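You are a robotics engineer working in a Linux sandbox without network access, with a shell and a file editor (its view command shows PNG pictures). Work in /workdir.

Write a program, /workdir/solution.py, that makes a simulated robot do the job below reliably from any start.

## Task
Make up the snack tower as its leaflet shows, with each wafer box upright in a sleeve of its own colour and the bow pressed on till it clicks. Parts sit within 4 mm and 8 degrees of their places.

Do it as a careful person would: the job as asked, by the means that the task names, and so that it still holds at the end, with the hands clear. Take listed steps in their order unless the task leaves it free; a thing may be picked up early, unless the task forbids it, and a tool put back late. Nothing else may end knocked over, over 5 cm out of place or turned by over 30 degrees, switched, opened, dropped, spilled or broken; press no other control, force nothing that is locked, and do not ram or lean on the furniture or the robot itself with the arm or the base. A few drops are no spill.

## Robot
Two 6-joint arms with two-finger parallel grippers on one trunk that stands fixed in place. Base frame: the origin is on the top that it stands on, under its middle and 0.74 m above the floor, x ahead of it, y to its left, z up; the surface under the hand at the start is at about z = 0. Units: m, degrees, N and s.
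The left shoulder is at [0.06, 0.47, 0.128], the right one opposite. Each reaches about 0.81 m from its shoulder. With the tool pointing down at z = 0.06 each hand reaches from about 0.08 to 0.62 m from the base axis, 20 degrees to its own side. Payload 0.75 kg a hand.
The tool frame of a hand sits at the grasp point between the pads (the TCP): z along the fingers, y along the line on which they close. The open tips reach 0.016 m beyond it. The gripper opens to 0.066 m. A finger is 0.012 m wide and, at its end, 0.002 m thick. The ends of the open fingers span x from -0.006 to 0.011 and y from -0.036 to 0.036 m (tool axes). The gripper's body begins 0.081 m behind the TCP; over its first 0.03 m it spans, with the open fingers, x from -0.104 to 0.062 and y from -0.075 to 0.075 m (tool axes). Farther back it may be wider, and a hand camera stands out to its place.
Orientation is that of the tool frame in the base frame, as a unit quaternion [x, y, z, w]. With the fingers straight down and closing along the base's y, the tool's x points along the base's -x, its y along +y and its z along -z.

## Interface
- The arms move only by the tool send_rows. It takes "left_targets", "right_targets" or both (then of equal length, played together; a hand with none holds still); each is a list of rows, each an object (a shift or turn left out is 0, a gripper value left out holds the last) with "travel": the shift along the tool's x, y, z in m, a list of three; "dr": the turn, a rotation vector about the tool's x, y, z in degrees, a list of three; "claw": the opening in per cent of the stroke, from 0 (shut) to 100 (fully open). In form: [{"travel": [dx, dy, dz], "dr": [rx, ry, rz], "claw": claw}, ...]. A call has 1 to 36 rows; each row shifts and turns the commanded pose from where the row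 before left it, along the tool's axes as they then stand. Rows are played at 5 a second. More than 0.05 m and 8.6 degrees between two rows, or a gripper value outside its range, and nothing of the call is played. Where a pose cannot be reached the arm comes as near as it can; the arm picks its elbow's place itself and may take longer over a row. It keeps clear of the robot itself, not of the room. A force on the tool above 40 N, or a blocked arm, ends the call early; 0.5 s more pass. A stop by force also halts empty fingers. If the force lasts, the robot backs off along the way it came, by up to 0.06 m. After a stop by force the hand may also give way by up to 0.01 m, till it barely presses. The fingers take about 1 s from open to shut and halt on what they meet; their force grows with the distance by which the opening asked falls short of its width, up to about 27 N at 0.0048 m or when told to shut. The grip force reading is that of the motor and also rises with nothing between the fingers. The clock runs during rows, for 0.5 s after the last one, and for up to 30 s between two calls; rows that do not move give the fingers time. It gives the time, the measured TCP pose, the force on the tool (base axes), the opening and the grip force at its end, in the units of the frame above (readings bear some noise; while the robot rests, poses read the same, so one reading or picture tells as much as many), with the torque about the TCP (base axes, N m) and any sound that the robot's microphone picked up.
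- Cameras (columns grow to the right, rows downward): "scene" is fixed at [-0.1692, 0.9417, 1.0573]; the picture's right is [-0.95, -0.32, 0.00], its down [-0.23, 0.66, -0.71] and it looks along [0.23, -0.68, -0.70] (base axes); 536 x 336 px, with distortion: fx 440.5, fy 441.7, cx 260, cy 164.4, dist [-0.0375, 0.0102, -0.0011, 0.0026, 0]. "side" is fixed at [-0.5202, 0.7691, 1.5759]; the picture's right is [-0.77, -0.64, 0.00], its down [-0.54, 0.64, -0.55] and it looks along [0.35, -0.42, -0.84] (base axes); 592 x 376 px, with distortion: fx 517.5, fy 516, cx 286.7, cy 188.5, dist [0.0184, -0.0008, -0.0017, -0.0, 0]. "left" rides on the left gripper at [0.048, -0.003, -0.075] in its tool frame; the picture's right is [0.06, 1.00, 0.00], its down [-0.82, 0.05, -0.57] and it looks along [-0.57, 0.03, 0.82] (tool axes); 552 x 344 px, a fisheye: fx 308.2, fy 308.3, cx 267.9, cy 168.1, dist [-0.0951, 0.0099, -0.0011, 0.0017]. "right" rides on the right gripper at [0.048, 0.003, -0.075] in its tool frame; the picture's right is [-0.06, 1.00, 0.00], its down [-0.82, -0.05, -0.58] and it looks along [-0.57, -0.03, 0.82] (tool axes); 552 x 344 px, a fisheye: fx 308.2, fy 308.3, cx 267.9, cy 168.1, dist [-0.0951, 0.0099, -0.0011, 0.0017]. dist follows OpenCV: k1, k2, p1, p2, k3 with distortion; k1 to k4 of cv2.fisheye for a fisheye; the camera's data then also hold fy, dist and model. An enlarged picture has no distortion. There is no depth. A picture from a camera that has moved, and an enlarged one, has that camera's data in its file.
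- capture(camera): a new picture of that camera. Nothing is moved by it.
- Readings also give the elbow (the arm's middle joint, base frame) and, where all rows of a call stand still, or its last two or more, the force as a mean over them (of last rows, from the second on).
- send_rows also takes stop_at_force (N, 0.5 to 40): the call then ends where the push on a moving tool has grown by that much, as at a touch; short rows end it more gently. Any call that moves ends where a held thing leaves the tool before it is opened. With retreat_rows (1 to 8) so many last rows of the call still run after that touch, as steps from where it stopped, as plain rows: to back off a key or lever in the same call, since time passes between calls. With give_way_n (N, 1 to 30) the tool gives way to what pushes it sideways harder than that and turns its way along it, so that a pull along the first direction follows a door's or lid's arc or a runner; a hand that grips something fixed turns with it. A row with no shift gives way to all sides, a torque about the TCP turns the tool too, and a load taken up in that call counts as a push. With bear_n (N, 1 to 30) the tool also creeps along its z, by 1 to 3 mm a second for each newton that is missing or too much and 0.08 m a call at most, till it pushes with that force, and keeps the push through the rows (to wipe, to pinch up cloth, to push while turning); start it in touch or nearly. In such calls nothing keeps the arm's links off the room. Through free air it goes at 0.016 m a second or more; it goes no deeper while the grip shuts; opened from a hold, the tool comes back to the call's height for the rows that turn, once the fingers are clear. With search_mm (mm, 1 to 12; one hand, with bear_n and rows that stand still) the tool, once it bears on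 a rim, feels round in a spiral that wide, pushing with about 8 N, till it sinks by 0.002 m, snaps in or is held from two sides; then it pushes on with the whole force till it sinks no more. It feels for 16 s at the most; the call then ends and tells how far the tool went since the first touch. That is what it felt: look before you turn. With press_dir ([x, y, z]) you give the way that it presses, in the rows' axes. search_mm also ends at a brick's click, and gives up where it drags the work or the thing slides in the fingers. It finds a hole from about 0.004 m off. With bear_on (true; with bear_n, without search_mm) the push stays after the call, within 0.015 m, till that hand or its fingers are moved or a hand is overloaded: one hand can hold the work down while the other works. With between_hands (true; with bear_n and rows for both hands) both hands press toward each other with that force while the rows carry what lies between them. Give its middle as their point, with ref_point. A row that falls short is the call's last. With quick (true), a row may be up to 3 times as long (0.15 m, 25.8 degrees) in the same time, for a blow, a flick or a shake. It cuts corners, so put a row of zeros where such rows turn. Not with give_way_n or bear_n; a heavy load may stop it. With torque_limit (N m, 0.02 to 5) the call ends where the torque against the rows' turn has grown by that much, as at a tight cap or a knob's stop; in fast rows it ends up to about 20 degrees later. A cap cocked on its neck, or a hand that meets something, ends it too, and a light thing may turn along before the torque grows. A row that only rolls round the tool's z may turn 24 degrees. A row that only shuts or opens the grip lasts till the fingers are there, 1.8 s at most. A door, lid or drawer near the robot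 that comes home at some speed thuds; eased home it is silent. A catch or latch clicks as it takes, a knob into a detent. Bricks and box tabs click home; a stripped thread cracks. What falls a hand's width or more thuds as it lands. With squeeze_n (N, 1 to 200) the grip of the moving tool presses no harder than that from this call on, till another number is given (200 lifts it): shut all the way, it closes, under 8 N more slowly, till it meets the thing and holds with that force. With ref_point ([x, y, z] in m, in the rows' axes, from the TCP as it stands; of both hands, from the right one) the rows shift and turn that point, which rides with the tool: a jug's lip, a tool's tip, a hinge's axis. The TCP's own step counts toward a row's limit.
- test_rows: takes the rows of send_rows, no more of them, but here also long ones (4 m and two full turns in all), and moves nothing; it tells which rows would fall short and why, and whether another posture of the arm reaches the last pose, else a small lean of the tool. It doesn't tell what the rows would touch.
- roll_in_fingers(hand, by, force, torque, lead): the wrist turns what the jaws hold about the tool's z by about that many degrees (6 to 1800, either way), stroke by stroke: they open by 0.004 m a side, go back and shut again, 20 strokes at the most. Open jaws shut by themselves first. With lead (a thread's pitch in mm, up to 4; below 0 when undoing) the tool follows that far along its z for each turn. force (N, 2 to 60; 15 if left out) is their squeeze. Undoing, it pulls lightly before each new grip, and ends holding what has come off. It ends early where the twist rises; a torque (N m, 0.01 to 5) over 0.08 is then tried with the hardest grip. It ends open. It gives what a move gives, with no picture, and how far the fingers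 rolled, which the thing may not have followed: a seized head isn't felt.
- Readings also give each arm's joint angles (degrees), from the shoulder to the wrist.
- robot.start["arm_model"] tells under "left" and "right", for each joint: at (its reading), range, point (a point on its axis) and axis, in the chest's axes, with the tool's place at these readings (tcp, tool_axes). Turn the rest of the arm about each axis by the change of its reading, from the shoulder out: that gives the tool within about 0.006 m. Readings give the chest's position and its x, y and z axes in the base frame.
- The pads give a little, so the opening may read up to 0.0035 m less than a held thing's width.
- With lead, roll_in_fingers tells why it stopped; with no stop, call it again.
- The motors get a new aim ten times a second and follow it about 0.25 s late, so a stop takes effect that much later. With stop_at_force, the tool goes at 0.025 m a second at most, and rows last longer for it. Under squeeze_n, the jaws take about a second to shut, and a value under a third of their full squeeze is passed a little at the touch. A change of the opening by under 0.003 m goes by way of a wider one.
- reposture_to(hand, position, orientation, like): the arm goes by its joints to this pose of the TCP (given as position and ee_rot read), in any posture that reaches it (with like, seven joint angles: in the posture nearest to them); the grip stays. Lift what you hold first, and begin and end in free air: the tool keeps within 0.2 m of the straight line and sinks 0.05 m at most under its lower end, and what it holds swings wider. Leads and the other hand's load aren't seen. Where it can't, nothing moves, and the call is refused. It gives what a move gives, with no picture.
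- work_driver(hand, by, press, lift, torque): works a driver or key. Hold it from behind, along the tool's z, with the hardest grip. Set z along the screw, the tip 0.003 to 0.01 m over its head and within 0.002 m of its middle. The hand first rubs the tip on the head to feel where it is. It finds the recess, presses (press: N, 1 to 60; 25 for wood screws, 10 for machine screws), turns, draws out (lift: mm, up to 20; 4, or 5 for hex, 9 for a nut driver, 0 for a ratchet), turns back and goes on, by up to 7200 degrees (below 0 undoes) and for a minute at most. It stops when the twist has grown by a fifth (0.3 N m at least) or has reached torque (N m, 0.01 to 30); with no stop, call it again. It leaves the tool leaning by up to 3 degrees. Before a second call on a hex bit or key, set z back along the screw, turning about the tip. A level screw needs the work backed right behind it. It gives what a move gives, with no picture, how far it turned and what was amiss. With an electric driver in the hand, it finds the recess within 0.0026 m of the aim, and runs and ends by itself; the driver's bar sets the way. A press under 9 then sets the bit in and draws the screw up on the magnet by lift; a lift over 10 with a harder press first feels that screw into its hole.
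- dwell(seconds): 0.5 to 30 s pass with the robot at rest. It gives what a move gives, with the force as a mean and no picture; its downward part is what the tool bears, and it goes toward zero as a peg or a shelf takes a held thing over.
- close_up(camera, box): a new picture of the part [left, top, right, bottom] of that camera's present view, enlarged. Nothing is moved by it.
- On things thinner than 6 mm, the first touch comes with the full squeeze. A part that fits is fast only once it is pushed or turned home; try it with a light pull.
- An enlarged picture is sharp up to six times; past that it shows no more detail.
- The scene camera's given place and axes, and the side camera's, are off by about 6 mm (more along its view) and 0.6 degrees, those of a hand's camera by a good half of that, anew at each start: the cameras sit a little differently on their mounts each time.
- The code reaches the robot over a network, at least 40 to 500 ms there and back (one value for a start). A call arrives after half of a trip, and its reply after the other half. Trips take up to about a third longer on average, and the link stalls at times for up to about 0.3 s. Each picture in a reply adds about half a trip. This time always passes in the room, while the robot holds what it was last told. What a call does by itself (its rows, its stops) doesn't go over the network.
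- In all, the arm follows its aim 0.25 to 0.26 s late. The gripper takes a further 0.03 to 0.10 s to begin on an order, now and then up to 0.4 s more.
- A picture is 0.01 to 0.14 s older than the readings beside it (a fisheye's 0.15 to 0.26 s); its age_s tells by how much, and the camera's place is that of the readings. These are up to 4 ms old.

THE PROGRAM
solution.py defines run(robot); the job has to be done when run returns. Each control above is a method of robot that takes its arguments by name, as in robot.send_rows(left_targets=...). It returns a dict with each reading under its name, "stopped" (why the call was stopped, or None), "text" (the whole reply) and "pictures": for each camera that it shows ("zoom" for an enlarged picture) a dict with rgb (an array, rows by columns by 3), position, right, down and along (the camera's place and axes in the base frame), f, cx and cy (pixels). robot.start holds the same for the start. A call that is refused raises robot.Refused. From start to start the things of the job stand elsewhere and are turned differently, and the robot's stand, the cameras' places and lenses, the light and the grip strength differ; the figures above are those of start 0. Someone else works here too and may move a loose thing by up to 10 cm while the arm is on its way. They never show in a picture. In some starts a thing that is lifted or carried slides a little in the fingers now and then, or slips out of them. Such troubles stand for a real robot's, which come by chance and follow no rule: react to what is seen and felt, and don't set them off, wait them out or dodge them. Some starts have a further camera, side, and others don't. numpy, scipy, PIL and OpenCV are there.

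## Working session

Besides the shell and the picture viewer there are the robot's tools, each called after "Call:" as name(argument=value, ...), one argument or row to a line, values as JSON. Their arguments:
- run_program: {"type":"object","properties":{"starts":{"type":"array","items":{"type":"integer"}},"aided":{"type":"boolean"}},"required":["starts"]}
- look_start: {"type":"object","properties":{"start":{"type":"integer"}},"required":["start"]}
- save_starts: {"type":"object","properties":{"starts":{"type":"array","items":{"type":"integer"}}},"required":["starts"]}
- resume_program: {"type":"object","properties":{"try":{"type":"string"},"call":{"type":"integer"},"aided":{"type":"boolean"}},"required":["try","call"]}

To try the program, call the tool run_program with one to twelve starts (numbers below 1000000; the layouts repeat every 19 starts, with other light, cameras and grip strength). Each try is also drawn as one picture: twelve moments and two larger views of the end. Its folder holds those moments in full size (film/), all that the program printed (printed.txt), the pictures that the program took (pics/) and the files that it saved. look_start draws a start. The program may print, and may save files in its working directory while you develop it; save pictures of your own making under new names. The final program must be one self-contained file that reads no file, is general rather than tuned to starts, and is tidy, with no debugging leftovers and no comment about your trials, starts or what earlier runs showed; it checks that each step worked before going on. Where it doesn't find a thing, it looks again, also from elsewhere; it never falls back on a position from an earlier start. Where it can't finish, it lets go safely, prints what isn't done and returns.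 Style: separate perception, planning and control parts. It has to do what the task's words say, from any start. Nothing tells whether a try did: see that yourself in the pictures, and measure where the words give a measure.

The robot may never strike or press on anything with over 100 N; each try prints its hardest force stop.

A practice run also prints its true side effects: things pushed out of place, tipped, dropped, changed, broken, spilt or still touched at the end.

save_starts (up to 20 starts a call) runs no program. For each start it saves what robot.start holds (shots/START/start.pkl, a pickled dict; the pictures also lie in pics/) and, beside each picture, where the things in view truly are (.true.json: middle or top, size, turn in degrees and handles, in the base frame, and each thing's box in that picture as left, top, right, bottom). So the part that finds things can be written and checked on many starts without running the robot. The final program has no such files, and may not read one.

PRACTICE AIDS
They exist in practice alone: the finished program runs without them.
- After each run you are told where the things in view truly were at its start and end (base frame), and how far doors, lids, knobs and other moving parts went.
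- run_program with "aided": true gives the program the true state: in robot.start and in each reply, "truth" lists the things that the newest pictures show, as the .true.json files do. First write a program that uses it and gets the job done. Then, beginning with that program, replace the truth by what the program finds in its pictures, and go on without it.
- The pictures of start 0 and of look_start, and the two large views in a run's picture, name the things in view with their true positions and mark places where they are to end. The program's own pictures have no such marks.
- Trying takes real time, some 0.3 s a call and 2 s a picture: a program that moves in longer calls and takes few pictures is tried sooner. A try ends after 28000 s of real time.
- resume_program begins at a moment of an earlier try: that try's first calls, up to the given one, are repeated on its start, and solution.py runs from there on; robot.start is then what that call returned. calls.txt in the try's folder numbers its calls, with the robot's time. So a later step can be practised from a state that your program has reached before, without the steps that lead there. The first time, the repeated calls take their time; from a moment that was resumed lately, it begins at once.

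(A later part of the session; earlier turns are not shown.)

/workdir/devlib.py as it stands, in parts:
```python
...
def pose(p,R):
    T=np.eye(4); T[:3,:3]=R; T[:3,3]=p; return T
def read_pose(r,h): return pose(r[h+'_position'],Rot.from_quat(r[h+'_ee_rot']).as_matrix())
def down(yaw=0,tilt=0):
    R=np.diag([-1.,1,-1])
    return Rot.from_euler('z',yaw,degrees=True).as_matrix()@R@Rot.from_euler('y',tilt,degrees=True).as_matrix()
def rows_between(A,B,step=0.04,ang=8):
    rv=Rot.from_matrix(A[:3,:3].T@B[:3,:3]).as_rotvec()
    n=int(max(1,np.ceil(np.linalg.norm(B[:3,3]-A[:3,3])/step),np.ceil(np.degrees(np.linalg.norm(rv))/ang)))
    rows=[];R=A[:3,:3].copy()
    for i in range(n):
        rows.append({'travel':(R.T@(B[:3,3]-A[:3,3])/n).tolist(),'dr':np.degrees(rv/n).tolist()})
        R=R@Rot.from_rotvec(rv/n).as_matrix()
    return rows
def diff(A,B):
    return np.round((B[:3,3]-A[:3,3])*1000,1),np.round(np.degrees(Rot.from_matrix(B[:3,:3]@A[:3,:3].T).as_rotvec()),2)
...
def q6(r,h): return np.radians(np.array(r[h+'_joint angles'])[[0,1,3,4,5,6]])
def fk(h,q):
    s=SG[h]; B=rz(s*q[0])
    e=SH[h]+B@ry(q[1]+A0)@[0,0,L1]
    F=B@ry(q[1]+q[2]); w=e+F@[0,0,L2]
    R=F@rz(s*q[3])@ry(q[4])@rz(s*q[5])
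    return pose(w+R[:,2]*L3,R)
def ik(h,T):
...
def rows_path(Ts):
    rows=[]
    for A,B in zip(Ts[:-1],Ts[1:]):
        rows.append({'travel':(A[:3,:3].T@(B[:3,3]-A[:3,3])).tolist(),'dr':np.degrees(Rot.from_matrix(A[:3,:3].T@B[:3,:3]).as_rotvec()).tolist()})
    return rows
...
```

Call:
run_program(
  starts=[14],
)

```text
start 14: the program crashed; ended at 25 s after 16 calls; force stops 0; side effects: none; picture: runs/008_start14/film.png
truly, at the start (base frame, m): tower base middle [0.224, 0.015, 0.073], turned -90.0 degrees; wafer box middle [0.384, 0.333, 0.057], turned -163.0 degrees; wafer box middle [0.15, 0.143, 0.057], turned -19.0 degrees; wafer box middle [0.305, 0.271, 0.057], turned 160.0 degrees; wafer box middle [0.046, 0.154, 0.048], turned 14.0 degrees; wafer box middle [0.396, 0.183, 0.057], turned -95.0 degrees; wafer box middle [0.396, 0.059, 0.057], turned -13.0 degrees; upper tier middle [0.314, -0.21, 0.046], turned -90.0 degrees; sweet tube middle [0.195, -0.235, 0.047], turned -101.0 degrees; sweet tube middle [0.02, -0.197, 0.038], turned -114.0 degrees; sweet tube middle [0.154, -0.374, 0.038], turned -154.0 degrees; sweet tube middle [0.131, -0.35, 0.011], turned 1.0 degrees; ribbon bow middle [0.045, 0.258, 0.024], turned 164.0 degrees; red dishcloth middle [0.348, -0.464, 0.019]; yellow duster middle [0.315, 0.485, 0.014]; tower kit board middle [0.259, 0.015, 0.011], turned -90.0 degrees
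truly, at the end (base frame, m): tower base middle [0.224, 0.015, 0.073], turned -90.0 degrees; wafer box middle [0.384, 0.333, 0.057], turned -163.0 degrees; wafer box middle [0.15, 0.143, 0.057], turned -19.0 degrees; wafer box middle [0.305, 0.271, 0.057], turned 160.0 degrees; wafer box middle [0.046, 0.154, 0.048], turned 14.0 degrees; wafer box middle [0.396, 0.183, 0.057], turned -95.0 degrees; wafer box middle [0.396, 0.059, 0.057], turned -13.0 degrees; upper tier middle [0.314, -0.21, 0.046], turned -90.0 degrees; sweet tube middle [0.195, -0.235, 0.047], turned -101.0 degrees; sweet tube middle [0.02, -0.197, 0.038], turned -114.0 degrees; sweet tube middle [0.154, -0.374, 0.038], turned -154.0 degrees; sweet tube middle [0.131, -0.35, 0.011], turned 1.0 degrees; ribbon bow middle [0.045, 0.258, 0.024], turned 164.0 degrees; tower kit board middle [0.259, 0.015, 0.011], turned -90.0 degrees; tower leaflet middle [0.535, -0.012, 0.133], turned -90.0 degrees; yellow duster middle [0.315, 0.485, 0.014]
Traceback (most recent call last):
  File "solution.py", line 88, in run
    go([fk(h,q0+amp*a) for a in ((1.3,1.3,-1.1,-1.1,.9,.9,-.7,-.7,.5,.5,-.3,-.3,0) if k<2 else (1.5,-1.4,1.3,-1.15,1,-.85,.7,-.55,.4,-.2,0))],'dither')
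    ~~^^^^^^^^^^^^^^^^^^^^^^^^^^^^^^^^^^^^^^^^^^^^^^^^^^^^^^^^^^^^^^^^^^^^^^^^^^^^^^^^^^^^^^^^^^^^^^^^^^^^^^^^^^^^^^^^^^^^^^^^^^^^^^^^^^^^^^^^^^^^^^^^^
  File "solution.py", line 80, in go
    r=robot.send_rows(**{h+'_targets':rows_path([T]+Ts)+[Z]*hold}); T=Ts[-1]; rec(tag,r,T)
Refused: row 3 steps farther than a row can; nothing moved
```

```bash
cd /workdir; cat runs/008_start14/stop.txt | grep -v -e chest -e elbow| head -30; python3 - <<'E'
from devlib import *
for h,tag,T,M,q,F,t in pickle.load(open('runs/008_start14/log.pkl','rb')):
    print(h[0],'%-7s'%tag[:30],' '.join('%5.2f'%x for x in np.degrees(ik(h,M)-ik(h,T))),'|',*diff(T,M)[0],'|',*F,t)
E
```

```text
cat: runs/008_start14/stop.txt: No such file or directory
Traceback (most recent call last):
  File "<stdin>", line 2, in <module>
FileNotFoundError: [Errno 2] No such file or directory: 'runs/008_start14/log.pkl'
```

```bash
cd /workdir; ls; ls src runs; cat devlib.py; cat src/a_geometry.py
```

```text
calib_tower.py
cols.py
devlib.py
dump.py
eng.py
errm.py
pics
runs
shots
solution.py
src
start0
tower_fits.pkl
v
vis.py
runs:
002_start0
003_start4
004_start0
005_start0
005_start14
005_start8
006_start17
006_start7
007_start17
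007_start7
008_start14

src:
a_geometry.py
import numpy as np, pickle, time
from scipy.spatial.transform import Rotation as Rot
def pose(p,R):
    T=np.eye(4); T[:3,:3]=R; T[:3,3]=p; return T
def read_pose(r,h): return pose(r[h+'_position'],Rot.from_quat(r[h+'_ee_rot']).as_matrix())
def down(yaw=0,tilt=0):
    R=np.diag([-1.,1,-1])
    return Rot.from_euler('z',yaw,degrees=True).as_matrix()@R@Rot.from_euler('y',tilt,degrees=True).as_matrix()
def rows_between(A,B,step=0.04,ang=8):
    rv=Rot.from_matrix(A[:3,:3].T@B[:3,:3]).as_rotvec()
    n=int(max(1,np.ceil(np.linalg.norm(B[:3,3]-A[:3,3])/step),np.ceil(np.degrees(np.linalg.norm(rv))/ang)))
    rows=[];R=A[:3,:3].copy()
    for i in range(n):
        rows.append({'travel':(R.T@(B[:3,3]-A[:3,3])/n).tolist(),'dr':np.degrees(rv/n).tolist()})
        R=R@Rot.from_rotvec(rv/n).as_matrix()
    return rows
def diff(A,B):
    return np.round((B[:3,3]-A[:3,3])*1000,1),np.round(np.degrees(Rot.from_matrix(B[:3,:3]@A[:3,:3].T).as_rotvec()),2)
SH={'left':np.array([0.06,0.47,0.128]),'right':np.array([0.06,-0.47,0.128])}
SG={'left':-1.,'right':1.}
L1,L2,L3,A0=np.hypot(.3,.06),0.3,0.2,np.arctan2(.06,.3)
def rx(a): c,s=np.cos(a),np.sin(a); return np.array([[1,0,0],[0,c,-s],[0,s,c]])
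def ry(a): c,s=np.cos(a),np.sin(a); return np.array([[c,0,s],[0,1,0],[-s,0,c]])
def rz(a): c,s=np.cos(a),np.sin(a); return np.array([[c,-s,0],[s,c,0],[0,0,1]])
def q6(r,h): return np.radians(np.array(r[h+'_joint angles'])[[0,1,3,4,5,6]])
def fk(h,q):
    s=SG[h]; B=rz(s*q[0])
    e=SH[h]+B@ry(q[1]+A0)@[0,0,L1]
    F=B@ry(q[1]+q[2]); w=e+F@[0,0,L2]
    R=F@rz(s*q[3])@ry(q[4])@rz(s*q[5])
    return pose(w+R[:,2]*L3,R)
def ik(h,T):
    s=SG[h]; w=T[:3,3]-T[:3,2]*L3-SH[h]
    a=np.arctan2(w[1],w[0]); r=np.hypot(w[0],w[1]); d=np.hypot(r,w[2])
    c=(d*d-L1*L1-L2*L2)/(2*L1*L2)
    if abs(c)>1: return None
    b=np.arccos(c); u=np.arctan2(r,w[2])-np.arctan2(L2*np.sin(b),L1+L2*np.cos(b))
    M=(rz(a)@ry(u+b)).T@T[:3,:3]
    q=np.array([s*a,u-A0,b+A0,s*np.arctan2(M[1,2],M[0,2]),np.arccos(np.clip(M[2,2],-1,1)),s*np.arctan2(M[2,1],-M[2,0])])
    return q
LO=np.radians([-175,-104,2,-175,-105,-175]);HI=np.radians([175,70,178,175,126,175])
def ok(q): return q is not None and (q>LO+.03).all() and (q<HI-.03).all()
def rows_path(Ts):
    rows=[]
    for A,B in zip(Ts[:-1],Ts[1:]):
        rows.append({'travel':(A[:3,:3].T@(B[:3,3]-A[:3,3])).tolist(),'dr':np.degrees(Rot.from_matrix(A[:3,:3].T@B[:3,:3]).as_rotvec()).tolist()})
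    return rows
def joint_path(h,A,B):
    qa,qb=ik(h,A),ik(h,B)
    for n in range(1,200):
        Ts=[fk(h,qa+(qb-qa)*i/n) for i in range(n+1)]; rows=rows_path(Ts)
        if all(np.linalg.norm(r['travel'])<.045 and np.linalg.norm(r['dr'])<8.3 for r in rows): return Ts
def zoom_box(pic,P,rad):
    u=project(pic,np.array([P]))[0]; d=np.linalg.norm(np.array(P)-pic['position']); h=pic['f']*rad/d
    H,W=pic['rgb'].shape[:2]
    return [int(max(0,u[0]-h)),int(max(0,u[1]-h)),int(min(W,u[0]+h)),int(min(H,u[1]+h))]
def project(pic,P):
    X=(np.asarray(P)-pic['position'])@np.array([pic['right'],pic['down'],pic['along']]).T
    return proj_cam(pic,X)
def proj_cam(pic,X):
    m=pic.get('model')
    if m=='fisheye':
        r=np.hypot(X[:,0],X[:,1])+1e-12; t=np.arctan2(r,X[:,2]); k=pic['dist']; t2=t*t
        s=t*(1+t2*(k[0]+t2*(k[1]+t2*(k[2]+t2*k[3]))))/r; x,y=X[:,0]*s,X[:,1]*s
    else:
        x,y=X[:,0]/X[:,2],X[:,1]/X[:,2]
        if m=='radial':
            k1,k2,p1,p2,k3=pic['dist']; r2=x*x+y*y; s=1+r2*(k1+r2*(k2+r2*k3))
            x,y=x*s+2*p1*x*y+p2*(r2+2*x*x),y*s+p1*(r2+2*y*y)+2*p2*x*y
    return np.stack([pic['f']*x+pic['cx'],pic.get('fy',pic['f'])*y+pic['cy']],1)
import itertools
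from dataclasses import dataclass, field

import cv2
import numpy as np
from scipy.optimize import least_squares
from scipy.spatial.transform import Rotation

# ======================================================================
# Geometry helpers
# ======================================================================

DEG = np.pi / 180
UP = np.array([0.0, 0.0, 1.0])


def rot_x(a):
    c, s = np.cos(a), np.sin(a)
    return np.array([[1, 0, 0], [0, c, -s], [0, s, c]])


def rot_y(a):
    c, s = np.cos(a), np.sin(a)
    return np.array([[c, 0, s], [0, 1, 0], [-s, 0, c]])


def rot_z(a):
    c, s = np.cos(a), np.sin(a)
    return np.array([[c, -s, 0], [s, c, 0], [0, 0, 1]])


def rot_exp(vector):
    return cv2.Rodrigues(np.array(vector, float))[0]


def rot_log(R):
    return Rotation.from_matrix(R).as_rotvec()


def pose(p=(0, 0, 0), R=None):
    T = np.eye(4)
    T[:3, 3] = p
    if R is not None:
        T[:3, :3] = R
    return T


def inverse(T):
    return pose(-T[:3, :3].T @ T[:3, 3], T[:3, :3].T)


def apply(T, points):
    return np.asarray(points) @ T[:3, :3].T + T[:3, 3]


def nudged(T, step):
    """T shifted by step[:3] and turned about its own origin by step[3:], in the outer axes."""
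    return pose(T[:3, 3] + step[:3], rot_exp(step[3:]) @ T[:3, :3])


def shifted(T, shift):
    return pose(T[:3, 3] + shift, T[:3, :3])


def step_between(A, B):
    return np.r_[B[:3, 3] - A[:3, 3], rot_log(B[:3, :3] @ A[:3, :3].T)]


def unit(v):
    v = np.asarray(v, float)
    return v / (np.linalg.norm(v, axis=-1, keepdims=True) + 1e-12)


def norm(v):
    return float(np.linalg.norm(v))


def heading(v):
    return float(np.arctan2(v[1], v[0]))


def wrapped(angle, period=2 * np.pi):
    return (angle + period / 2) % period - period / 2
```

```bash
cd /workdir; cat eng.py; cat calib_tower.py; cat errm.py; cat vis.py; cat dump.py
```

```text
exec(open('/workdir/src/a_geometry.py').read())
GREEN,ORANGE,PURPLE,RED,PINK,GOLD,WOOD,BLACK,ANY=range(9)
class Solid:
    def __init__(s,colour,centre,half,round_=False,wall=0.0,yaw=0.0):
        s.colour,s.half,s.round,s.wall=colour,np.array(half,float),round_,wall; s.frame=pose(centre,rot_z(yaw)); s.inv=inverse(s.frame)
    def span(s,o,d,inset):
        h=s.half-inset
        if s.round:
            a=d[:,0]**2+d[:,1]**2+1e-12; b=d[:,:2]@o[:2]; disc=b*b-a*(o[0]**2+o[1]**2-h[0]**2); root=np.sqrt(np.abs(disc))*np.sign(disc)
            return (-b-root)/a,(-b+root)/a
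        mid=-o[:2]/d[:,:2]; w=h[:2]/np.abs(d[:,:2])
        return (mid-w).max(1),(mid+w).min(1)
    def hit(s,o,d):
        o=apply(s.inv,o); d=d@s.frame[:3,:3]+1e-12
        a,b=s.span(o,d,0); mid=-o[2]/d[:,2]; w=s.half[2]/np.abs(d[:,2]); a=np.maximum(a,mid-w); b=np.minimum(b,mid+w)
        if s.wall:
            c,e=s.span(o,d,s.wall); a=np.where((c<a)&(a<e),e,a)
        return np.where((a<b)&(a>0),a,np.inf)
    def edges(s,eye,n=1.0,step=0.004):
        P=[];D=[]; hx,hy,hz=s.half
        def line(a,b,k):
            t=(np.arange(k)+.5)/k; a=np.array(a,float);b=np.array(b,float); P.append(a+np.outer(t,b-a)); D.append(np.tile(unit(b-a),(k,1)))
        cnt=lambda L:max(2,int(L/step))
        if s.round:
            o=apply(s.inv,eye)
            for r,z in [(hx,hz),(hx,-hz)]+([(hx-s.wall,hz)] if s.wall else []):
                a=np.linspace(0,2*np.pi,getattr(s,'n',24),endpoint=False); P.append(np.c_[r*np.cos(a),r*np.sin(a),0*a+z]); D.append(np.c_[-np.sin(a),np.cos(a),0*a])
            for sg in(-1,1):
                a=heading(o)+sg*np.arccos(min(.9,hx/np.hypot(o[0],o[1]))); line([hx*np.cos(a),hx*np.sin(a),-hz],[hx*np.cos(a),hx*np.sin(a),hz],getattr(s,'m',6))
        else:
            c=[(1,1),(-1,1),(-1,-1),(1,-1),(1,1)]
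            for (a,b),(e,f) in zip(c,c[1:]):
                k=getattr(s,'k',(8,4,4))
                for i,z in [(0,hz),(0,-hz)]+([(s.wall,hz)] if s.wall else []): line([a*(hx-i),b*(hy-i),z],[e*(hx-i),f*(hy-i),z],k[0] if a!=e else k[1])
                line([a*hx,b*hy,-hz],[a*hx,b*hy,hz],k[2])
        return apply(s.frame,np.vstack(P)),np.vstack(D)@s.frame[:3,:3].T
def cast(solids,o,d):
    t=np.array([s.hit(o,d) for s in solids]); i=t.argmin(0); t=t.min(0)
    return t,np.where(np.isfinite(t),np.array([s.colour for s in solids])[i],ANY)
def cam_pose(p):
    R=np.array([p['right'],p['down'],p['along']]).T; u,_,v=np.linalg.svd(R); return pose(p['position'],u@v)
from eng import *
from devlib import proj_cam,read_pose,q6
import pickle,sys
names=['disc_h','R','sl_w','sl_t','sl_h','wall','post_r','post_top','peg','peg_h']
g0=np.array([.008,.064,.054,.025,.022,.002,.027,.112,.0195,.010])
def tower(g):
    dh,R,w,t,h,wall,pr,pt,pg,ph=g
    S=[Solid(GOLD,[0,0,dh/2],[.098,.098,dh/2],True),Solid(PINK,[0,0,(dh+pt)/2],[pr,pr,(pt-dh)/2],True),Solid(WOOD,[0,0,pt+ph/2],[pg/2,pg/2,ph/2])]
    S[0].n=60;S[0].m=1;S[1].n=40;S[1].m=16;S[2].k=(4,4,2)
    for i in range(6):
        a=i*np.pi/3+np.pi/6; S.append(Solid([GREEN,ORANGE][i%2],[R*np.cos(a),R*np.sin(a),dh+h/2],[w/2,t/2,h/2],wall=wall,yaw=a+np.pi/2))
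    return S
def samples(S,eye):
    E=[s.edges(eye) for s in S]; return np.vstack([e[0] for e in E]),np.vstack([e[1] for e in E])
def measure(pic,X,S,rng_):
    eye=inverse(X)[:3,3]; P,D=samples(S,eye); d=P-eye; L=np.linalg.norm(d,axis=1); t,_=cast(S,eye,d/L[:,None]); vis=t>L-.0006
    u=proj_cam(pic,apply(X,P)); u2=proj_cam(pic,apply(X,P+D*1e-3)); n=unit((u2-u)[:,::-1]*[1,-1])
    H,W=pic['rgb'].shape[:2]; vis&=(u>rng_+2).all(1)&(u[:,0]<W-rng_-2)&(u[:,1]<H-rng_-2)
    s=np.arange(-rng_-1,rng_+1.01,.5); im=pic['_im']
    q=(u[:,None]+s[None,:,None]*n[:,None]).astype(np.float32); pr=cv2.remap(im,q[...,0],q[...,1],cv2.INTER_LINEAR)
    g=np.linalg.norm(pr[:,2:]-pr[:,:-2],axis=2); ss=s[1:-1]
    pk=(g[:,1:-1]>=g[:,:-2])&(g[:,1:-1]>g[:,2:]); sc=np.sqrt(np.minimum(g[:,1:-1],40))*pk*np.exp(-.5*(ss[1:-1]/(rng_*.5))**2); i=sc.argmax(1)+1; r=np.arange(len(i))
    off=ss[i]+.25*(g[r,i-1]-g[r,i+1])/(g[r,i-1]-2*g[r,i]+g[r,i+1]-1e-6); vis&=(g[r,i]>4)&(sc.max(1)>0)
    return vis,u+off[:,None]*n,n
def resid(pic,X,S,m):
    P,_=samples(S,inverse(X)[:3,3]); vis,u,n=m
    return ((proj_cam(pic,apply(X,P[vis]))-u[vis])*n[vis]).sum(1)
def fit(pic,X,S,ranges):
    for rg in ranges:
        m=measure(pic,X,S,rg); P,_=samples(S,inverse(X)[:3,3]); vis,u,n=m
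        f=lambda x:((proj_cam(pic,apply(nudged(X,x*1e-2),P[vis]))-u[vis])*n[vis]).sum(1)
        r=least_squares(f,np.zeros(6),loss='cauchy',f_scale=max(.4,rg/6),max_nfev=15); X=nudged(X,r.x*1e-2)
    return X,(np.abs(r.fun)<1).mean()
def draw(pic,X,S,sc=1):
    im=cv2.resize(np.ascontiguousarray(pic['rgb'][:,:,::-1]),None,fx=sc,fy=sc,interpolation=cv2.INTER_CUBIC); eye=inverse(X)[:3,3]; P,D=samples(S,eye); d=P-eye; L=np.linalg.norm(d,axis=1); t,_=cast(S,eye,d/L[:,None]); vis=t>L-.0006
    for a,b in zip(proj_cam(pic,apply(X,(P-D*6e-4)[vis])),proj_cam(pic,apply(X,(P+D*6e-4)[vis]))): cv2.line(im,tuple((((a+.5)*sc-.5)*16).astype(int)),tuple((((b+.5)*sc-.5)*16).astype(int)),(255,255,0),1,cv2.LINE_AA,4)
    return im
def init(pic,X,S):
    hsv=cv2.cvtColor(pic['rgb'],cv2.COLOR_RGB2HSV_FULL).astype(float); h=hsv[...,0]*360/256; s=hsv[...,1]/255
    M={PINK:(h>300)&(h<352)&(s>.2),GREEN:(h>80)&(h<170)&(s>.3),ORANGE:(h>8)&(h<28)&(s>.62)}
    yy,xx=np.mgrid[0:pic['rgb'].shape[0]:4,0:pic['rgb'].shape[1]:4]; d=unit(np.c_[(xx.ravel()-pic['cx'])/pic['f'],(yy.ravel()-pic['cy'])/pic['f'],np.ones(xx.size)])
    best=None
    for a in np.radians([-6,-3,0,3,6,54,57,60,63,66]):
        Y=X@pose(R=rot_z(a)); I=inverse(Y); _,c=cast(S,I[:3,3],d@I[:3,:3].T); c=c.reshape(xx.shape); tot=0
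        for k,m in M.items():
            tot=tot+cv2.matchTemplate(np.pad(m[::4,::4].astype(np.float32),30),(c==k).astype(np.float32),cv2.TM_CCORR)
        j=np.unravel_index(tot.argmax(),tot.shape)
        if best is None or tot.max()>best[0]: best=tot.max(),Y,(np.array(j[::-1])-30)*4
    _,Y,sh=best; c=Y[:3,3]; c2=c+np.r_[sh/pic['f']*c[2],0]; ax=np.cross(unit(c),unit(c2))
    return pose(R=rot_exp(ax))@Y
if __name__=='__main__':
    data=[]
    S=tower(g0)
    for s in (0,8,14):
        for e in pickle.load(open(f'runs/005_start{s}/log.pkl','rb')):
            if e['tag']!='tower': continue
            t=[t for t in e['truth'] if t['name']=='tower base'][0]; W=pose([*t['centre'][:2],.009],rot_z(t['yaw']*DEG)); pic=e['pic']
            pic['_im']=cv2.GaussianBlur(pic['rgb'].astype(np.float32),(0,0),.7)
            X=init(pic,inverse(cam_pose(pic))@W,S); X,qq=fit(pic,X,S,[14,10,7,5,3]); data.append(dict(s=s,e=e,W=W,X=X,q=qq))
    print(np.round([d['q'] for d in data],2))
    g=g0.copy()
    for it in range(5):
        S=tower(g); A=0;b=0
        for d in data:
            pic=d['e']['pic']; d['X'],d['q']=fit(pic,d['X'],S,[4,2.5] if it<3 else [2]); m=measure(pic,d['X'],S,3 if it<3 else 2); r=resid(pic,d['X'],S,m)
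            J=np.array([(resid(pic,d['X'],tower(g+1e-5*v),m)-r)/1e-5 for v in np.eye(len(g))]+[(resid(pic,nudged(d['X'],1e-5*v),S,m)-r)/1e-5 for v in np.eye(6)]).T
            w=1/(1+(r/.6)**2); Hh=J.T@(J*w[:,None]); gg=J.T@(w*r); n=len(g); K=Hh[:n,n:]@np.linalg.inv(Hh[n:,n:]); A=A+Hh[:n,:n]-K@Hh[n:,:n]; b=b+gg[:n]-K@gg[n:]
        g=g-1.5*np.linalg.solve(A,b); print(dict(zip(names,(g*1000).round(2).tolist())),np.mean([d['q'] for d in data]))
    pickle.dump([dict(s=d['s'],cam=d['e']['cam'],read=d['e']['read'],cmd=d['e']['cmd'],C=cam_pose(d['e']['pic']),W=d['W'],X=d['X'],q=d['q']) for d in data],open('tower_fits.pkl','wb'))
    cv2.imwrite('v/m.png',np.hstack([draw(data[i]['e']['pic'],data[i]['X'],tower(g),2)[100:1000,150:1050] for i in (1,13)]))
from eng import *
from devlib import read_pose,q6,fk
import pickle
D=pickle.load(open('tower_fits.pkl','rb'))
for s in (0,8,14):
  for h in('left','right'):
    dd=[d for d in D if d['s']==s and d['cam']==h]
    Ct=[d['W']@pose(R=rot_z(60*DEG))@inverse(d['X']) for d in dd]; Ts=[read_pose(d['read'],h) for d in dd]; M=[inverse(T)@d['C'] for T,d in zip(Ts,dd)]; Q=[q6(d['read'],h) for d in dd]
    E=np.array([step_between(d['C']@inverse(m),c@inverse(m)) for d,c,m in zip(dd,Ct,M)])*np.r_[[1e3]*3,[1/DEG]*3]
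    def res(x):
        r=[]
        for d,c,T,m,q in zip(dd,Ct,Ts,M,Q):
            Tn=fk(h,q+x[:6]*DEG)@inverse(fk(h,q))@T; Cn=Tn@m@pose(x[6:9]*1e-3,rot_exp(x[9:12]*DEG))
            Wc=pose(d['W'][:3,3]); c2=Wc@pose([*x[12:14]*1e-3,0],rot_z(x[14]*DEG))@inverse(Wc)@c
            P=d['W'][:3,3]+[0,0,.04]; e=step_between(pose(P),Cn@inverse(c2)@pose(P)); r.append(e*np.r_[[1e3]*3,[2/DEG]*3])
        return np.r_[np.ravel(r),x[:6]/3,x[6:9]/2,x[9:12]/.3,x[12:14]/.3,x[14]/.3]
    r=least_squares(res,np.zeros(15)); R=r.fun[:72].reshape(12,6)/[1,1,1,2,2,2]
    print(s,h,'raw mean',E.mean(0).round(1),'sd',E.std(0).round(1)); print('    dq',r.x[:6].round(2),'cam',r.x[6:12].round(1),'rms',np.sqrt((R**2).mean(0)).round(2))
import pickle,cv2,numpy as np
def sheet(ims,n,sz,h=None):
    ims=[cv2.resize(i,(sz,h or sz),interpolation=cv2.INTER_AREA) for i in ims]; ims+=[ims[0]*0]*(-len(ims)%n)
    return np.vstack([np.hstack(ims[i:i+n]) for i in range(0,len(ims),n)])
g=lambda e:e['pic']['rgb'][:,:,::-1]
import json,glob,pickle,sys
for s in map(int,sys.argv[1:]):
    d=pickle.load(open(f'shots/{s}/start.pkl','rb'))
    th={}
    for f in sorted(glob.glob(f'shots/{s}/pics/*.true.json')):
        for t in json.load(open(f))['things']:
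            th[(t['name'],tuple(t['centre']))]=t
    print('== start',s,list(d['pictures']),'L',d['left_position'],'R',d['right_position'],'chest',d['chest position'], 'scene',d['pictures']['scene']['position'])
    for k,t in sorted(th.items()):
        print('  ',t['name'],t['centre'],t.get('size'),t.get('yaw'),t.get('tilt'),t.get('foot_top_z'))
```

```bash
cd /workdir; tail -n +78 solution.py; python3 dump.py 0 7; ls runs/007_start7 runs/008_start14; cat runs/008_start14/printed.txt | head -50
```

```text
        def go(Ts,tag,hold=0):
            nonlocal T
            r=robot.send_rows(**{h+'_targets':rows_path([T]+Ts)+[Z]*hold}); T=Ts[-1]; rec(tag,r,T)
        for s in (1,-1,1,-1):
            go([fk(h,q0+s*np.radians([3,2,-3,3,3,3]))],'step'); 
            if s==1: rec('dwell',robot.dwell(seconds=1),T); rec('dwell',robot.dwell(seconds=4),T)
            go([T0],'back',2)
        for k in range(4):
            go([fk(h,q0+np.radians(rng.choice([-2,2],6)))],'away')
            amp=np.radians([.8,1.3,1.1,1.0,.9,.8])
            go([fk(h,q0+amp*a) for a in ((1.3,1.3,-1.1,-1.1,.9,.9,-.7,-.7,.5,.5,-.3,-.3,0) if k<2 else (1.5,-1.4,1.3,-1.15,1,-.85,.7,-.55,.4,-.2,0))],'dither')
        for dz in (-.01,-.01,-.01,.01,.01,.01):
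            U=T.copy(); U[2,3]+=dz; go([U],'z%+d'%(dz*1000),1)
        U=T.copy(); U[2,3]-=.03; r=robot.send_rows(**{h+'_targets':rows_between(T,U,.005)},stop_at_force=3); T=U; rec('stopf %s'%r['stopped'],r,T)
        if r['stopped']: open('stop.txt','a').write(r['text'])
        go([T],'after')
        robot.send_rows(**{h+'_targets':[{'travel':[0,0,-.03]}]*3+[{'travel':[.04,0,0]}]*4})
    pickle.dump(log,open('log.pkl','wb'))
== start 0 ['scene', 'right', 'left', 'side'] L [0.3637, 0.3646, 0.2497] R [0.29, -0.0122, 0.2493] chest [0.0001, 0.0001, 0.1279] scene [-0.1692  0.9417  1.0573]
   ribbon bow [0.376, 0.02, 0.033] [0.042, 0.042, 0.047] -171.0 0 [0.009, 0.056]
   sweet tube [0.006, -0.2, 0.038] [0.022, 0.022, 0.076] 41.0 0 [0.0, 0.076]
   sweet tube [0.082, -0.2, 0.038] [0.022, 0.022, 0.076] -149.0 0 [0.0, 0.076]
   sweet tube [0.104, -0.329, 0.038] [0.022, 0.022, 0.076] 106.0 0 [0.0, 0.076]
   sweet tube [0.175, -0.359, 0.038] [0.022, 0.022, 0.076] 157.0 0 [0.0, 0.076]
   tower base [0.224, 0.015, 0.073] [0.196, 0.196, 0.127] -90.0 0 [0.009, 0.136]
   tower kit board [0.259, 0.015, 0.011] [0.64, 0.3, 0.021] -90.0 0 [0.0, 0.021]
   tower leaflet [0.529, 0.015, 0.133] [0.42, 0.193, 0.265] -90.0 0 [0.0, 0.265]
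   upper tier [0.342, -0.262, 0.046] [0.156, 0.156, 0.073] 90.0 0 [0.009, 0.082]
   wafer box [0.02, 0.206, 0.022] [0.044, 0.016, 0.095] 179.0 90 [0.0, 0.044]
   wafer box [0.055, 0.273, 0.048] [0.044, 0.016, 0.095] -165.0 0 [0.0, 0.095]
   wafer box [0.229, 0.36, 0.048] [0.044, 0.016, 0.095] 92.0 0 [0.0, 0.095]
   wafer box [0.309, 0.289, 0.057] [0.044, 0.016, 0.095] -45.0 0 [0.009, 0.104]
   wafer box [0.396, 0.141, 0.057] [0.044, 0.016, 0.095] -71.0 0 [0.009, 0.104]
   wafer box [0.48, 0.32, 0.008] [0.044, 0.016, 0.095] -73.0 90 [0.0, 0.016]
   yellow duster [0.314, 0.485, 0.014] None None None None
== start 7 ['scene', 'right', 'left', 'side'] L [0.3155, 0.2759, 0.3198] R [0.2883, -0.0342, 0.2469] chest [0.0002, 0.0001, 0.1282] scene [-0.3205  0.5408  0.6939]
   ribbon bow [0.248, 0.146, 0.033] [0.042, 0.042, 0.047] 155.0 0 [0.009, 0.056]
   sweet tube [0.114, -0.32, 0.011] [0.022, 0.022, 0.076] 90.0 90 [-0.004, 0.026]
   sweet tube [0.204, -0.379, 0.038] [0.022, 0.022, 0.076] 95.0 0 [0.0, 0.076]
   sweet tube [0.243, -0.273, 0.047] [0.022, 0.022, 0.076] 38.0 0 [0.009, 0.085]
   sweet tube [0.425, -0.118, 0.047] [0.022, 0.022, 0.076] 159.0 0 [0.009, 0.085]
   tower base [0.274, -0.035, 0.073] [0.196, 0.196, 0.127] -90.0 0 [0.009, 0.136]
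   tower kit board [0.309, -0.035, 0.011] [0.64, 0.3, 0.021] -90.0 0 [0.0, 0.021]
   tower leaflet [0.579, -0.051, 0.133] [0.42, 0.193, 0.265] -88.0 0 [0.0, 0.265]
   upper tier [0.364, -0.26, 0.046] [0.156, 0.156, 0.073] -90.0 0 [0.009, 0.082]
   wafer box [0.162, 0.26, 0.057] [0.044, 0.016, 0.095] -35.0 0 [0.009, 0.104]
   wafer box [0.175, 0.141, 0.057] [0.044, 0.016, 0.095] 107.0 0 [0.009, 0.104]
   wafer box [0.232, 0.359, 0.048] [0.044, 0.016, 0.095] -48.0 0 [0.0, 0.095]
   wafer box [0.264, 0.216, 0.057] [0.044, 0.016, 0.095] 61.0 0 [0.009, 0.104]
   wafer box [0.315, 0.361, 0.015] [0.044, 0.016, 0.095] 162.0 82 [0.0, 0.03]
   wafer box [0.449, 0.276, 0.057] [0.044, 0.016, 0.095] -48.0 0 [0.009, 0.104]
   yellow duster [0.365, 0.435, 0.013] None None None None
runs/007_start7:
calls.txt
film
film.png
log.pkl
pics
printed.txt
solution.py

runs/008_start14:
calls.txt
film
film.png
pics
printed.txt
solution.py
Traceback (most recent call last):
  File "solution.py", line 88, in run
    go([fk(h,q0+amp*a) for a in ((1.3,1.3,-1.1,-1.1,.9,.9,-.7,-.7,.5,.5,-.3,-.3,0) if k<2 else (1.5,-1.4,1.3,-1.15,1,-.85,.7,-.55,.4,-.2,0))],'dither')
    ~~^^^^^^^^^^^^^^^^^^^^^^^^^^^^^^^^^^^^^^^^^^^^^^^^^^^^^^^^^^^^^^^^^^^^^^^^^^^^^^^^^^^^^^^^^^^^^^^^^^^^^^^^^^^^^^^^^^^^^^^^^^^^^^^^^^^^^^^^^^^^^^^^^
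  File "solution.py", line 80, in go
    r=robot.send_rows(**{h+'_targets':rows_path([T]+Ts)+[Z]*hold}); T=Ts[-1]; rec(tag,r,T)
Refused: row 3 steps farther than a row can; nothing moved
```

View /workdir/start0/pics/000_scene.png

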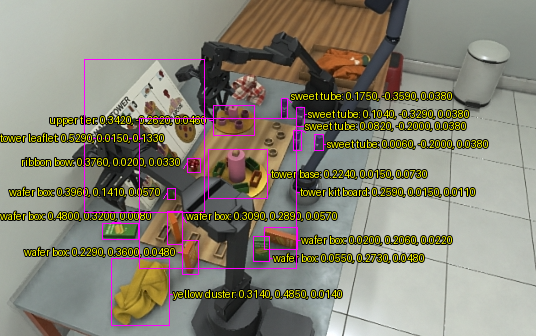

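```bash
cd /workdir; sed -n 64,80p solution.py; cat runs/008_start14/calls.txt | cut -c1-200 | head -20; cat shots/0/pics/000_scene.true.json | head -c 2500
```

```text
        s=t*(1+t2*(k[0]+t2*(k[1]+t2*(k[2]+t2*k[3]))))/r; x,y=X[:,0]*s,X[:,1]*s
    else:
        x,y=X[:,0]/X[:,2],X[:,1]/X[:,2]
        if m=='radial':
            k1,k2,p1,p2,k3=pic['dist']; r2=x*x+y*y; s=1+r2*(k1+r2*(k2+r2*k3))
            x,y=x*s+2*p1*x*y+p2*(r2+2*x*x),y*s+p1*(r2+2*y*y)+2*p2*x*y
    return np.stack([pic['f']*x+pic['cx'],pic.get('fy',pic['f'])*y+pic['cy']],1)
def run(robot):
    log=[]; rng=np.random.default_rng(0); Z={'travel':[0,0,0]}
    robot.send_rows(left_targets=[{'travel':[0,.03,-.01]}]*6,right_targets=[{'travel':[0,-.03,-.01]}]*6)
    for h,T in (('right',pose([.27,-.06,.2],down(60,-15))),('left',pose([.3,.3,.2],down(0,-10)))):
        r=robot.reposture_to(hand=h,position=T[:3,3].tolist(),orientation=Rot.from_matrix(T[:3,:3]).as_quat().tolist())
        rec=lambda tag,r,T:log.append((h,tag,T.copy(),read_pose(r,h),q6(r,h),r[h+'_ft_force'],r['time_s']))
        rec('repo',r,T); T0=T.copy(); q0=ik(h,T)
        def go(Ts,tag,hold=0):
            nonlocal T
            r=robot.send_rows(**{h+'_targets':rows_path([T]+Ts)+[Z]*hold}); T=Ts[-1]; rec(tag,r,T)
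1 1.8 s send_rows
2 4.3 s reposture_to
3 5.1 s send_rows
4 6.7 s dwell
5 11.2 s dwell
6 12.4 s send_rows
7 13.2 s send_rows
8 14.3 s send_rows
9 15.1 s send_rows
10 16.6 s dwell
11 21.2 s dwell
12 22.4 s send_rows
13 23.1 s send_rows
14 24.3 s send_rows
15 25.1 s send_rows
{"time_s": 0.0, "things": [{"name": "tower base", "centre": [0.224, 0.015, 0.073], "size": [0.196, 0.196, 0.127], "yaw": -90.0, "tilt": 0, "foot_top_z": [0.009, 0.136], "box": [208, 149, 267, 198]}, {"name": "wafer box", "centre": [0.229, 0.36, 0.048], "size": [0.044, 0.016, 0.095], "yaw": 92.0, "tilt": 0, "foot_top_z": [0.0, 0.095], "box": [182, 240, 198, 274]}, {"name": "wafer box", "centre": [0.48, 0.32, 0.008], "size": [0.044, 0.016, 0.095], "yaw": -73.0, "tilt": 90, "foot_top_z": [0.0, 0.016], "box": [102, 223, 138, 239]}, {"name": "wafer box", "centre": [0.309, 0.289, 0.057], "size": [0.044, 0.016, 0.095], "yaw": -45.0, "tilt": 0, "foot_top_z": [0.009, 0.104], "box": [167, 211, 182, 244]}, {"name": "wafer box", "centre": [0.396, 0.141, 0.057], "size": [0.044, 0.016, 0.095], "yaw": -71.0, "tilt": 0, "foot_top_z": [0.009, 0.104], "box": [167, 188, 175, 199]}, {"name": "wafer box", "centre": [0.02, 0.206, 0.022], "size": [0.044, 0.016, 0.095], "yaw": 179.0, "tilt": 90, "foot_top_z": [0.0, 0.044], "box": [264, 227, 297, 249]}, {"name": "wafer box", "centre": [0.055, 0.273, 0.048], "size": [0.044, 0.016, 0.095], "yaw": -165.0, "tilt": 0, "foot_top_z": [0.0, 0.095], "box": [253, 236, 269, 261]}, {"name": "upper tier", "centre": [0.342, -0.262, 0.046], "size": [0.156, 0.156, 0.073], "yaw": 90.0, "tilt": 0, "foot_top_z": [0.009, 0.082], "box": [213, 105, 254, 135]}, {"name": "sweet tube", "centre": [0.104, -0.329, 0.038], "size": [0.022, 0.022, 0.076], "yaw": 106.0, "tilt": 0, "foot_top_z": [0.0, 0.076],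 "box": [296, 107, 304, 126]}, {"name": "sweet tube", "centre": [0.006, -0.2, 0.038], "size": [0.022, 0.022, 0.076], "yaw": 41.0, "tilt": 0, "foot_top_z": [0.0, 0.076], "box": [314, 134, 323, 150]}, {"name": "sweet tube", "centre": [0.175, -0.359, 0.038], "size": [0.022, 0.022, 0.076], "yaw": 157.0, "tilt": 0, "foot_top_z": [0.0, 0.076], "box": [281, 98, 287, 118]}, {"name": "sweet tube", "centre": [0.082, -0.2, 0.038], "size": [0.022, 0.022, 0.076], "yaw": -149.0, "tilt": 0, "foot_top_z": [0.0, 0.076], "box": [293, 130, 301, 150]}, {"name": "ribbon bow", "centre": [0.376, 0.02, 0.033], "size": [0.042, 0.042, 0.047], "yaw": -171.0, "tilt": 0, "foot_top_z": [0.009, 0.056], "box": [187, 158, 200, 172]}, {"name": "tower kit board", "centre": [0.259, 0.015, 0.011], "size": [0.64, 0.3, 0.021], "yaw": -90.0, "tilt": 0, "foot_top_z": [0.0, 0.021], "box": [139, 118, 296, 268]}, {"name": "yellow duster", "centre": [0.314, 0.485, 0.014], "corners": [[0.279, 0.538, 0.01
```

```bash
cd /workdir; cp devlib.py solution.py; cat >> solution.py <<'EOF'
def run(robot):
    log=[]; rng=np.random.default_rng(0); Z={'travel':[0,0,0]}
    robot.send_rows(left_targets=[{'travel':[0,.03,-.01]}]*6,right_targets=[{'travel':[0,-.03,-.01]}]*6)
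    try:
      for h,T in (('right',pose([.27,-.06,.22],down(60,-15))),('left',pose([.3,.3,.22],down(0,-10)))):
        r=robot.reposture_to(hand=h,position=T[:3,3].tolist(),orientation=Rot.from_matrix(T[:3,:3]).as_quat().tolist())
        rec=lambda tag,r,T:log.append((h,tag,T.copy(),read_pose(r,h),q6(r,h),r[h+'_ft_force'],r['time_s']))
        rec('repo',r,T); T0=T.copy(); q0=ik(h,T)
        def go(Ts,tag,hold=0):
            nonlocal T
            r=robot.send_rows(**{h+'_targets':rows_path([T]+Ts)+[Z]*hold}); T=Ts[-1]; rec(tag,r,T)
        for s in (1,-1,1,-1):
            go([fk(h,q0+s*np.radians([3,2,-3,3,3,3]))],'step'); 
            if s==1: rec('dwell',robot.dwell(seconds=1),T); rec('dwell',robot.dwell(seconds=4),T)
            go([T0],'back',2)
        for k in range(6):
            go([fk(h,q0+np.radians(rng.choice([-1.5,1.5],6)))],'away')
            go([T0],'back')
            amp=np.radians([.6,1.2,-1.,1.0,.9,.8])
            go([fk(h,q0+amp*a) for a in ((1.3,1.3,-1.1,-1.1,.9,.9,-.7,-.7,.5,.5,-.3,-.3,0) if k<3 else (1.5,-1.4,1.3,-1.15,1,-.85,.7,-.55,.4,-.2,0))],'dither')
        for dz in (-.01,-.01,-.01,.01,.01,.01):
            U=T.copy(); U[2,3]+=dz; go([U],'z%+d'%(dz*1000),1)
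        for k in range(10):
            U=T.copy(); U[0,3]+=.002; go([U],'x+2',1)
        for k in range(10):
            U=T.copy(); U[0,3]-=.002; go([U],'x-2',1)
        U=T.copy(); U[2,3]-=.03; r=robot.send_rows(**{h+'_targets':rows_between(T,U,.005)},stop_at_force=3); T=U; rec('stopf %s'%r['stopped'],r,T)
        if r['stopped']: open('stop.txt','a').write(r['text'])
        go([T],'after')
        robot.send_rows(**{h+'_targets':[{'travel':[0,0,-.03]}]*3+[{'travel':[.04,0,0]}]*4})
    finally:
      pickle.dump(log,open('log.pkl','wb'))
EOF
```

```text
(no output)
```

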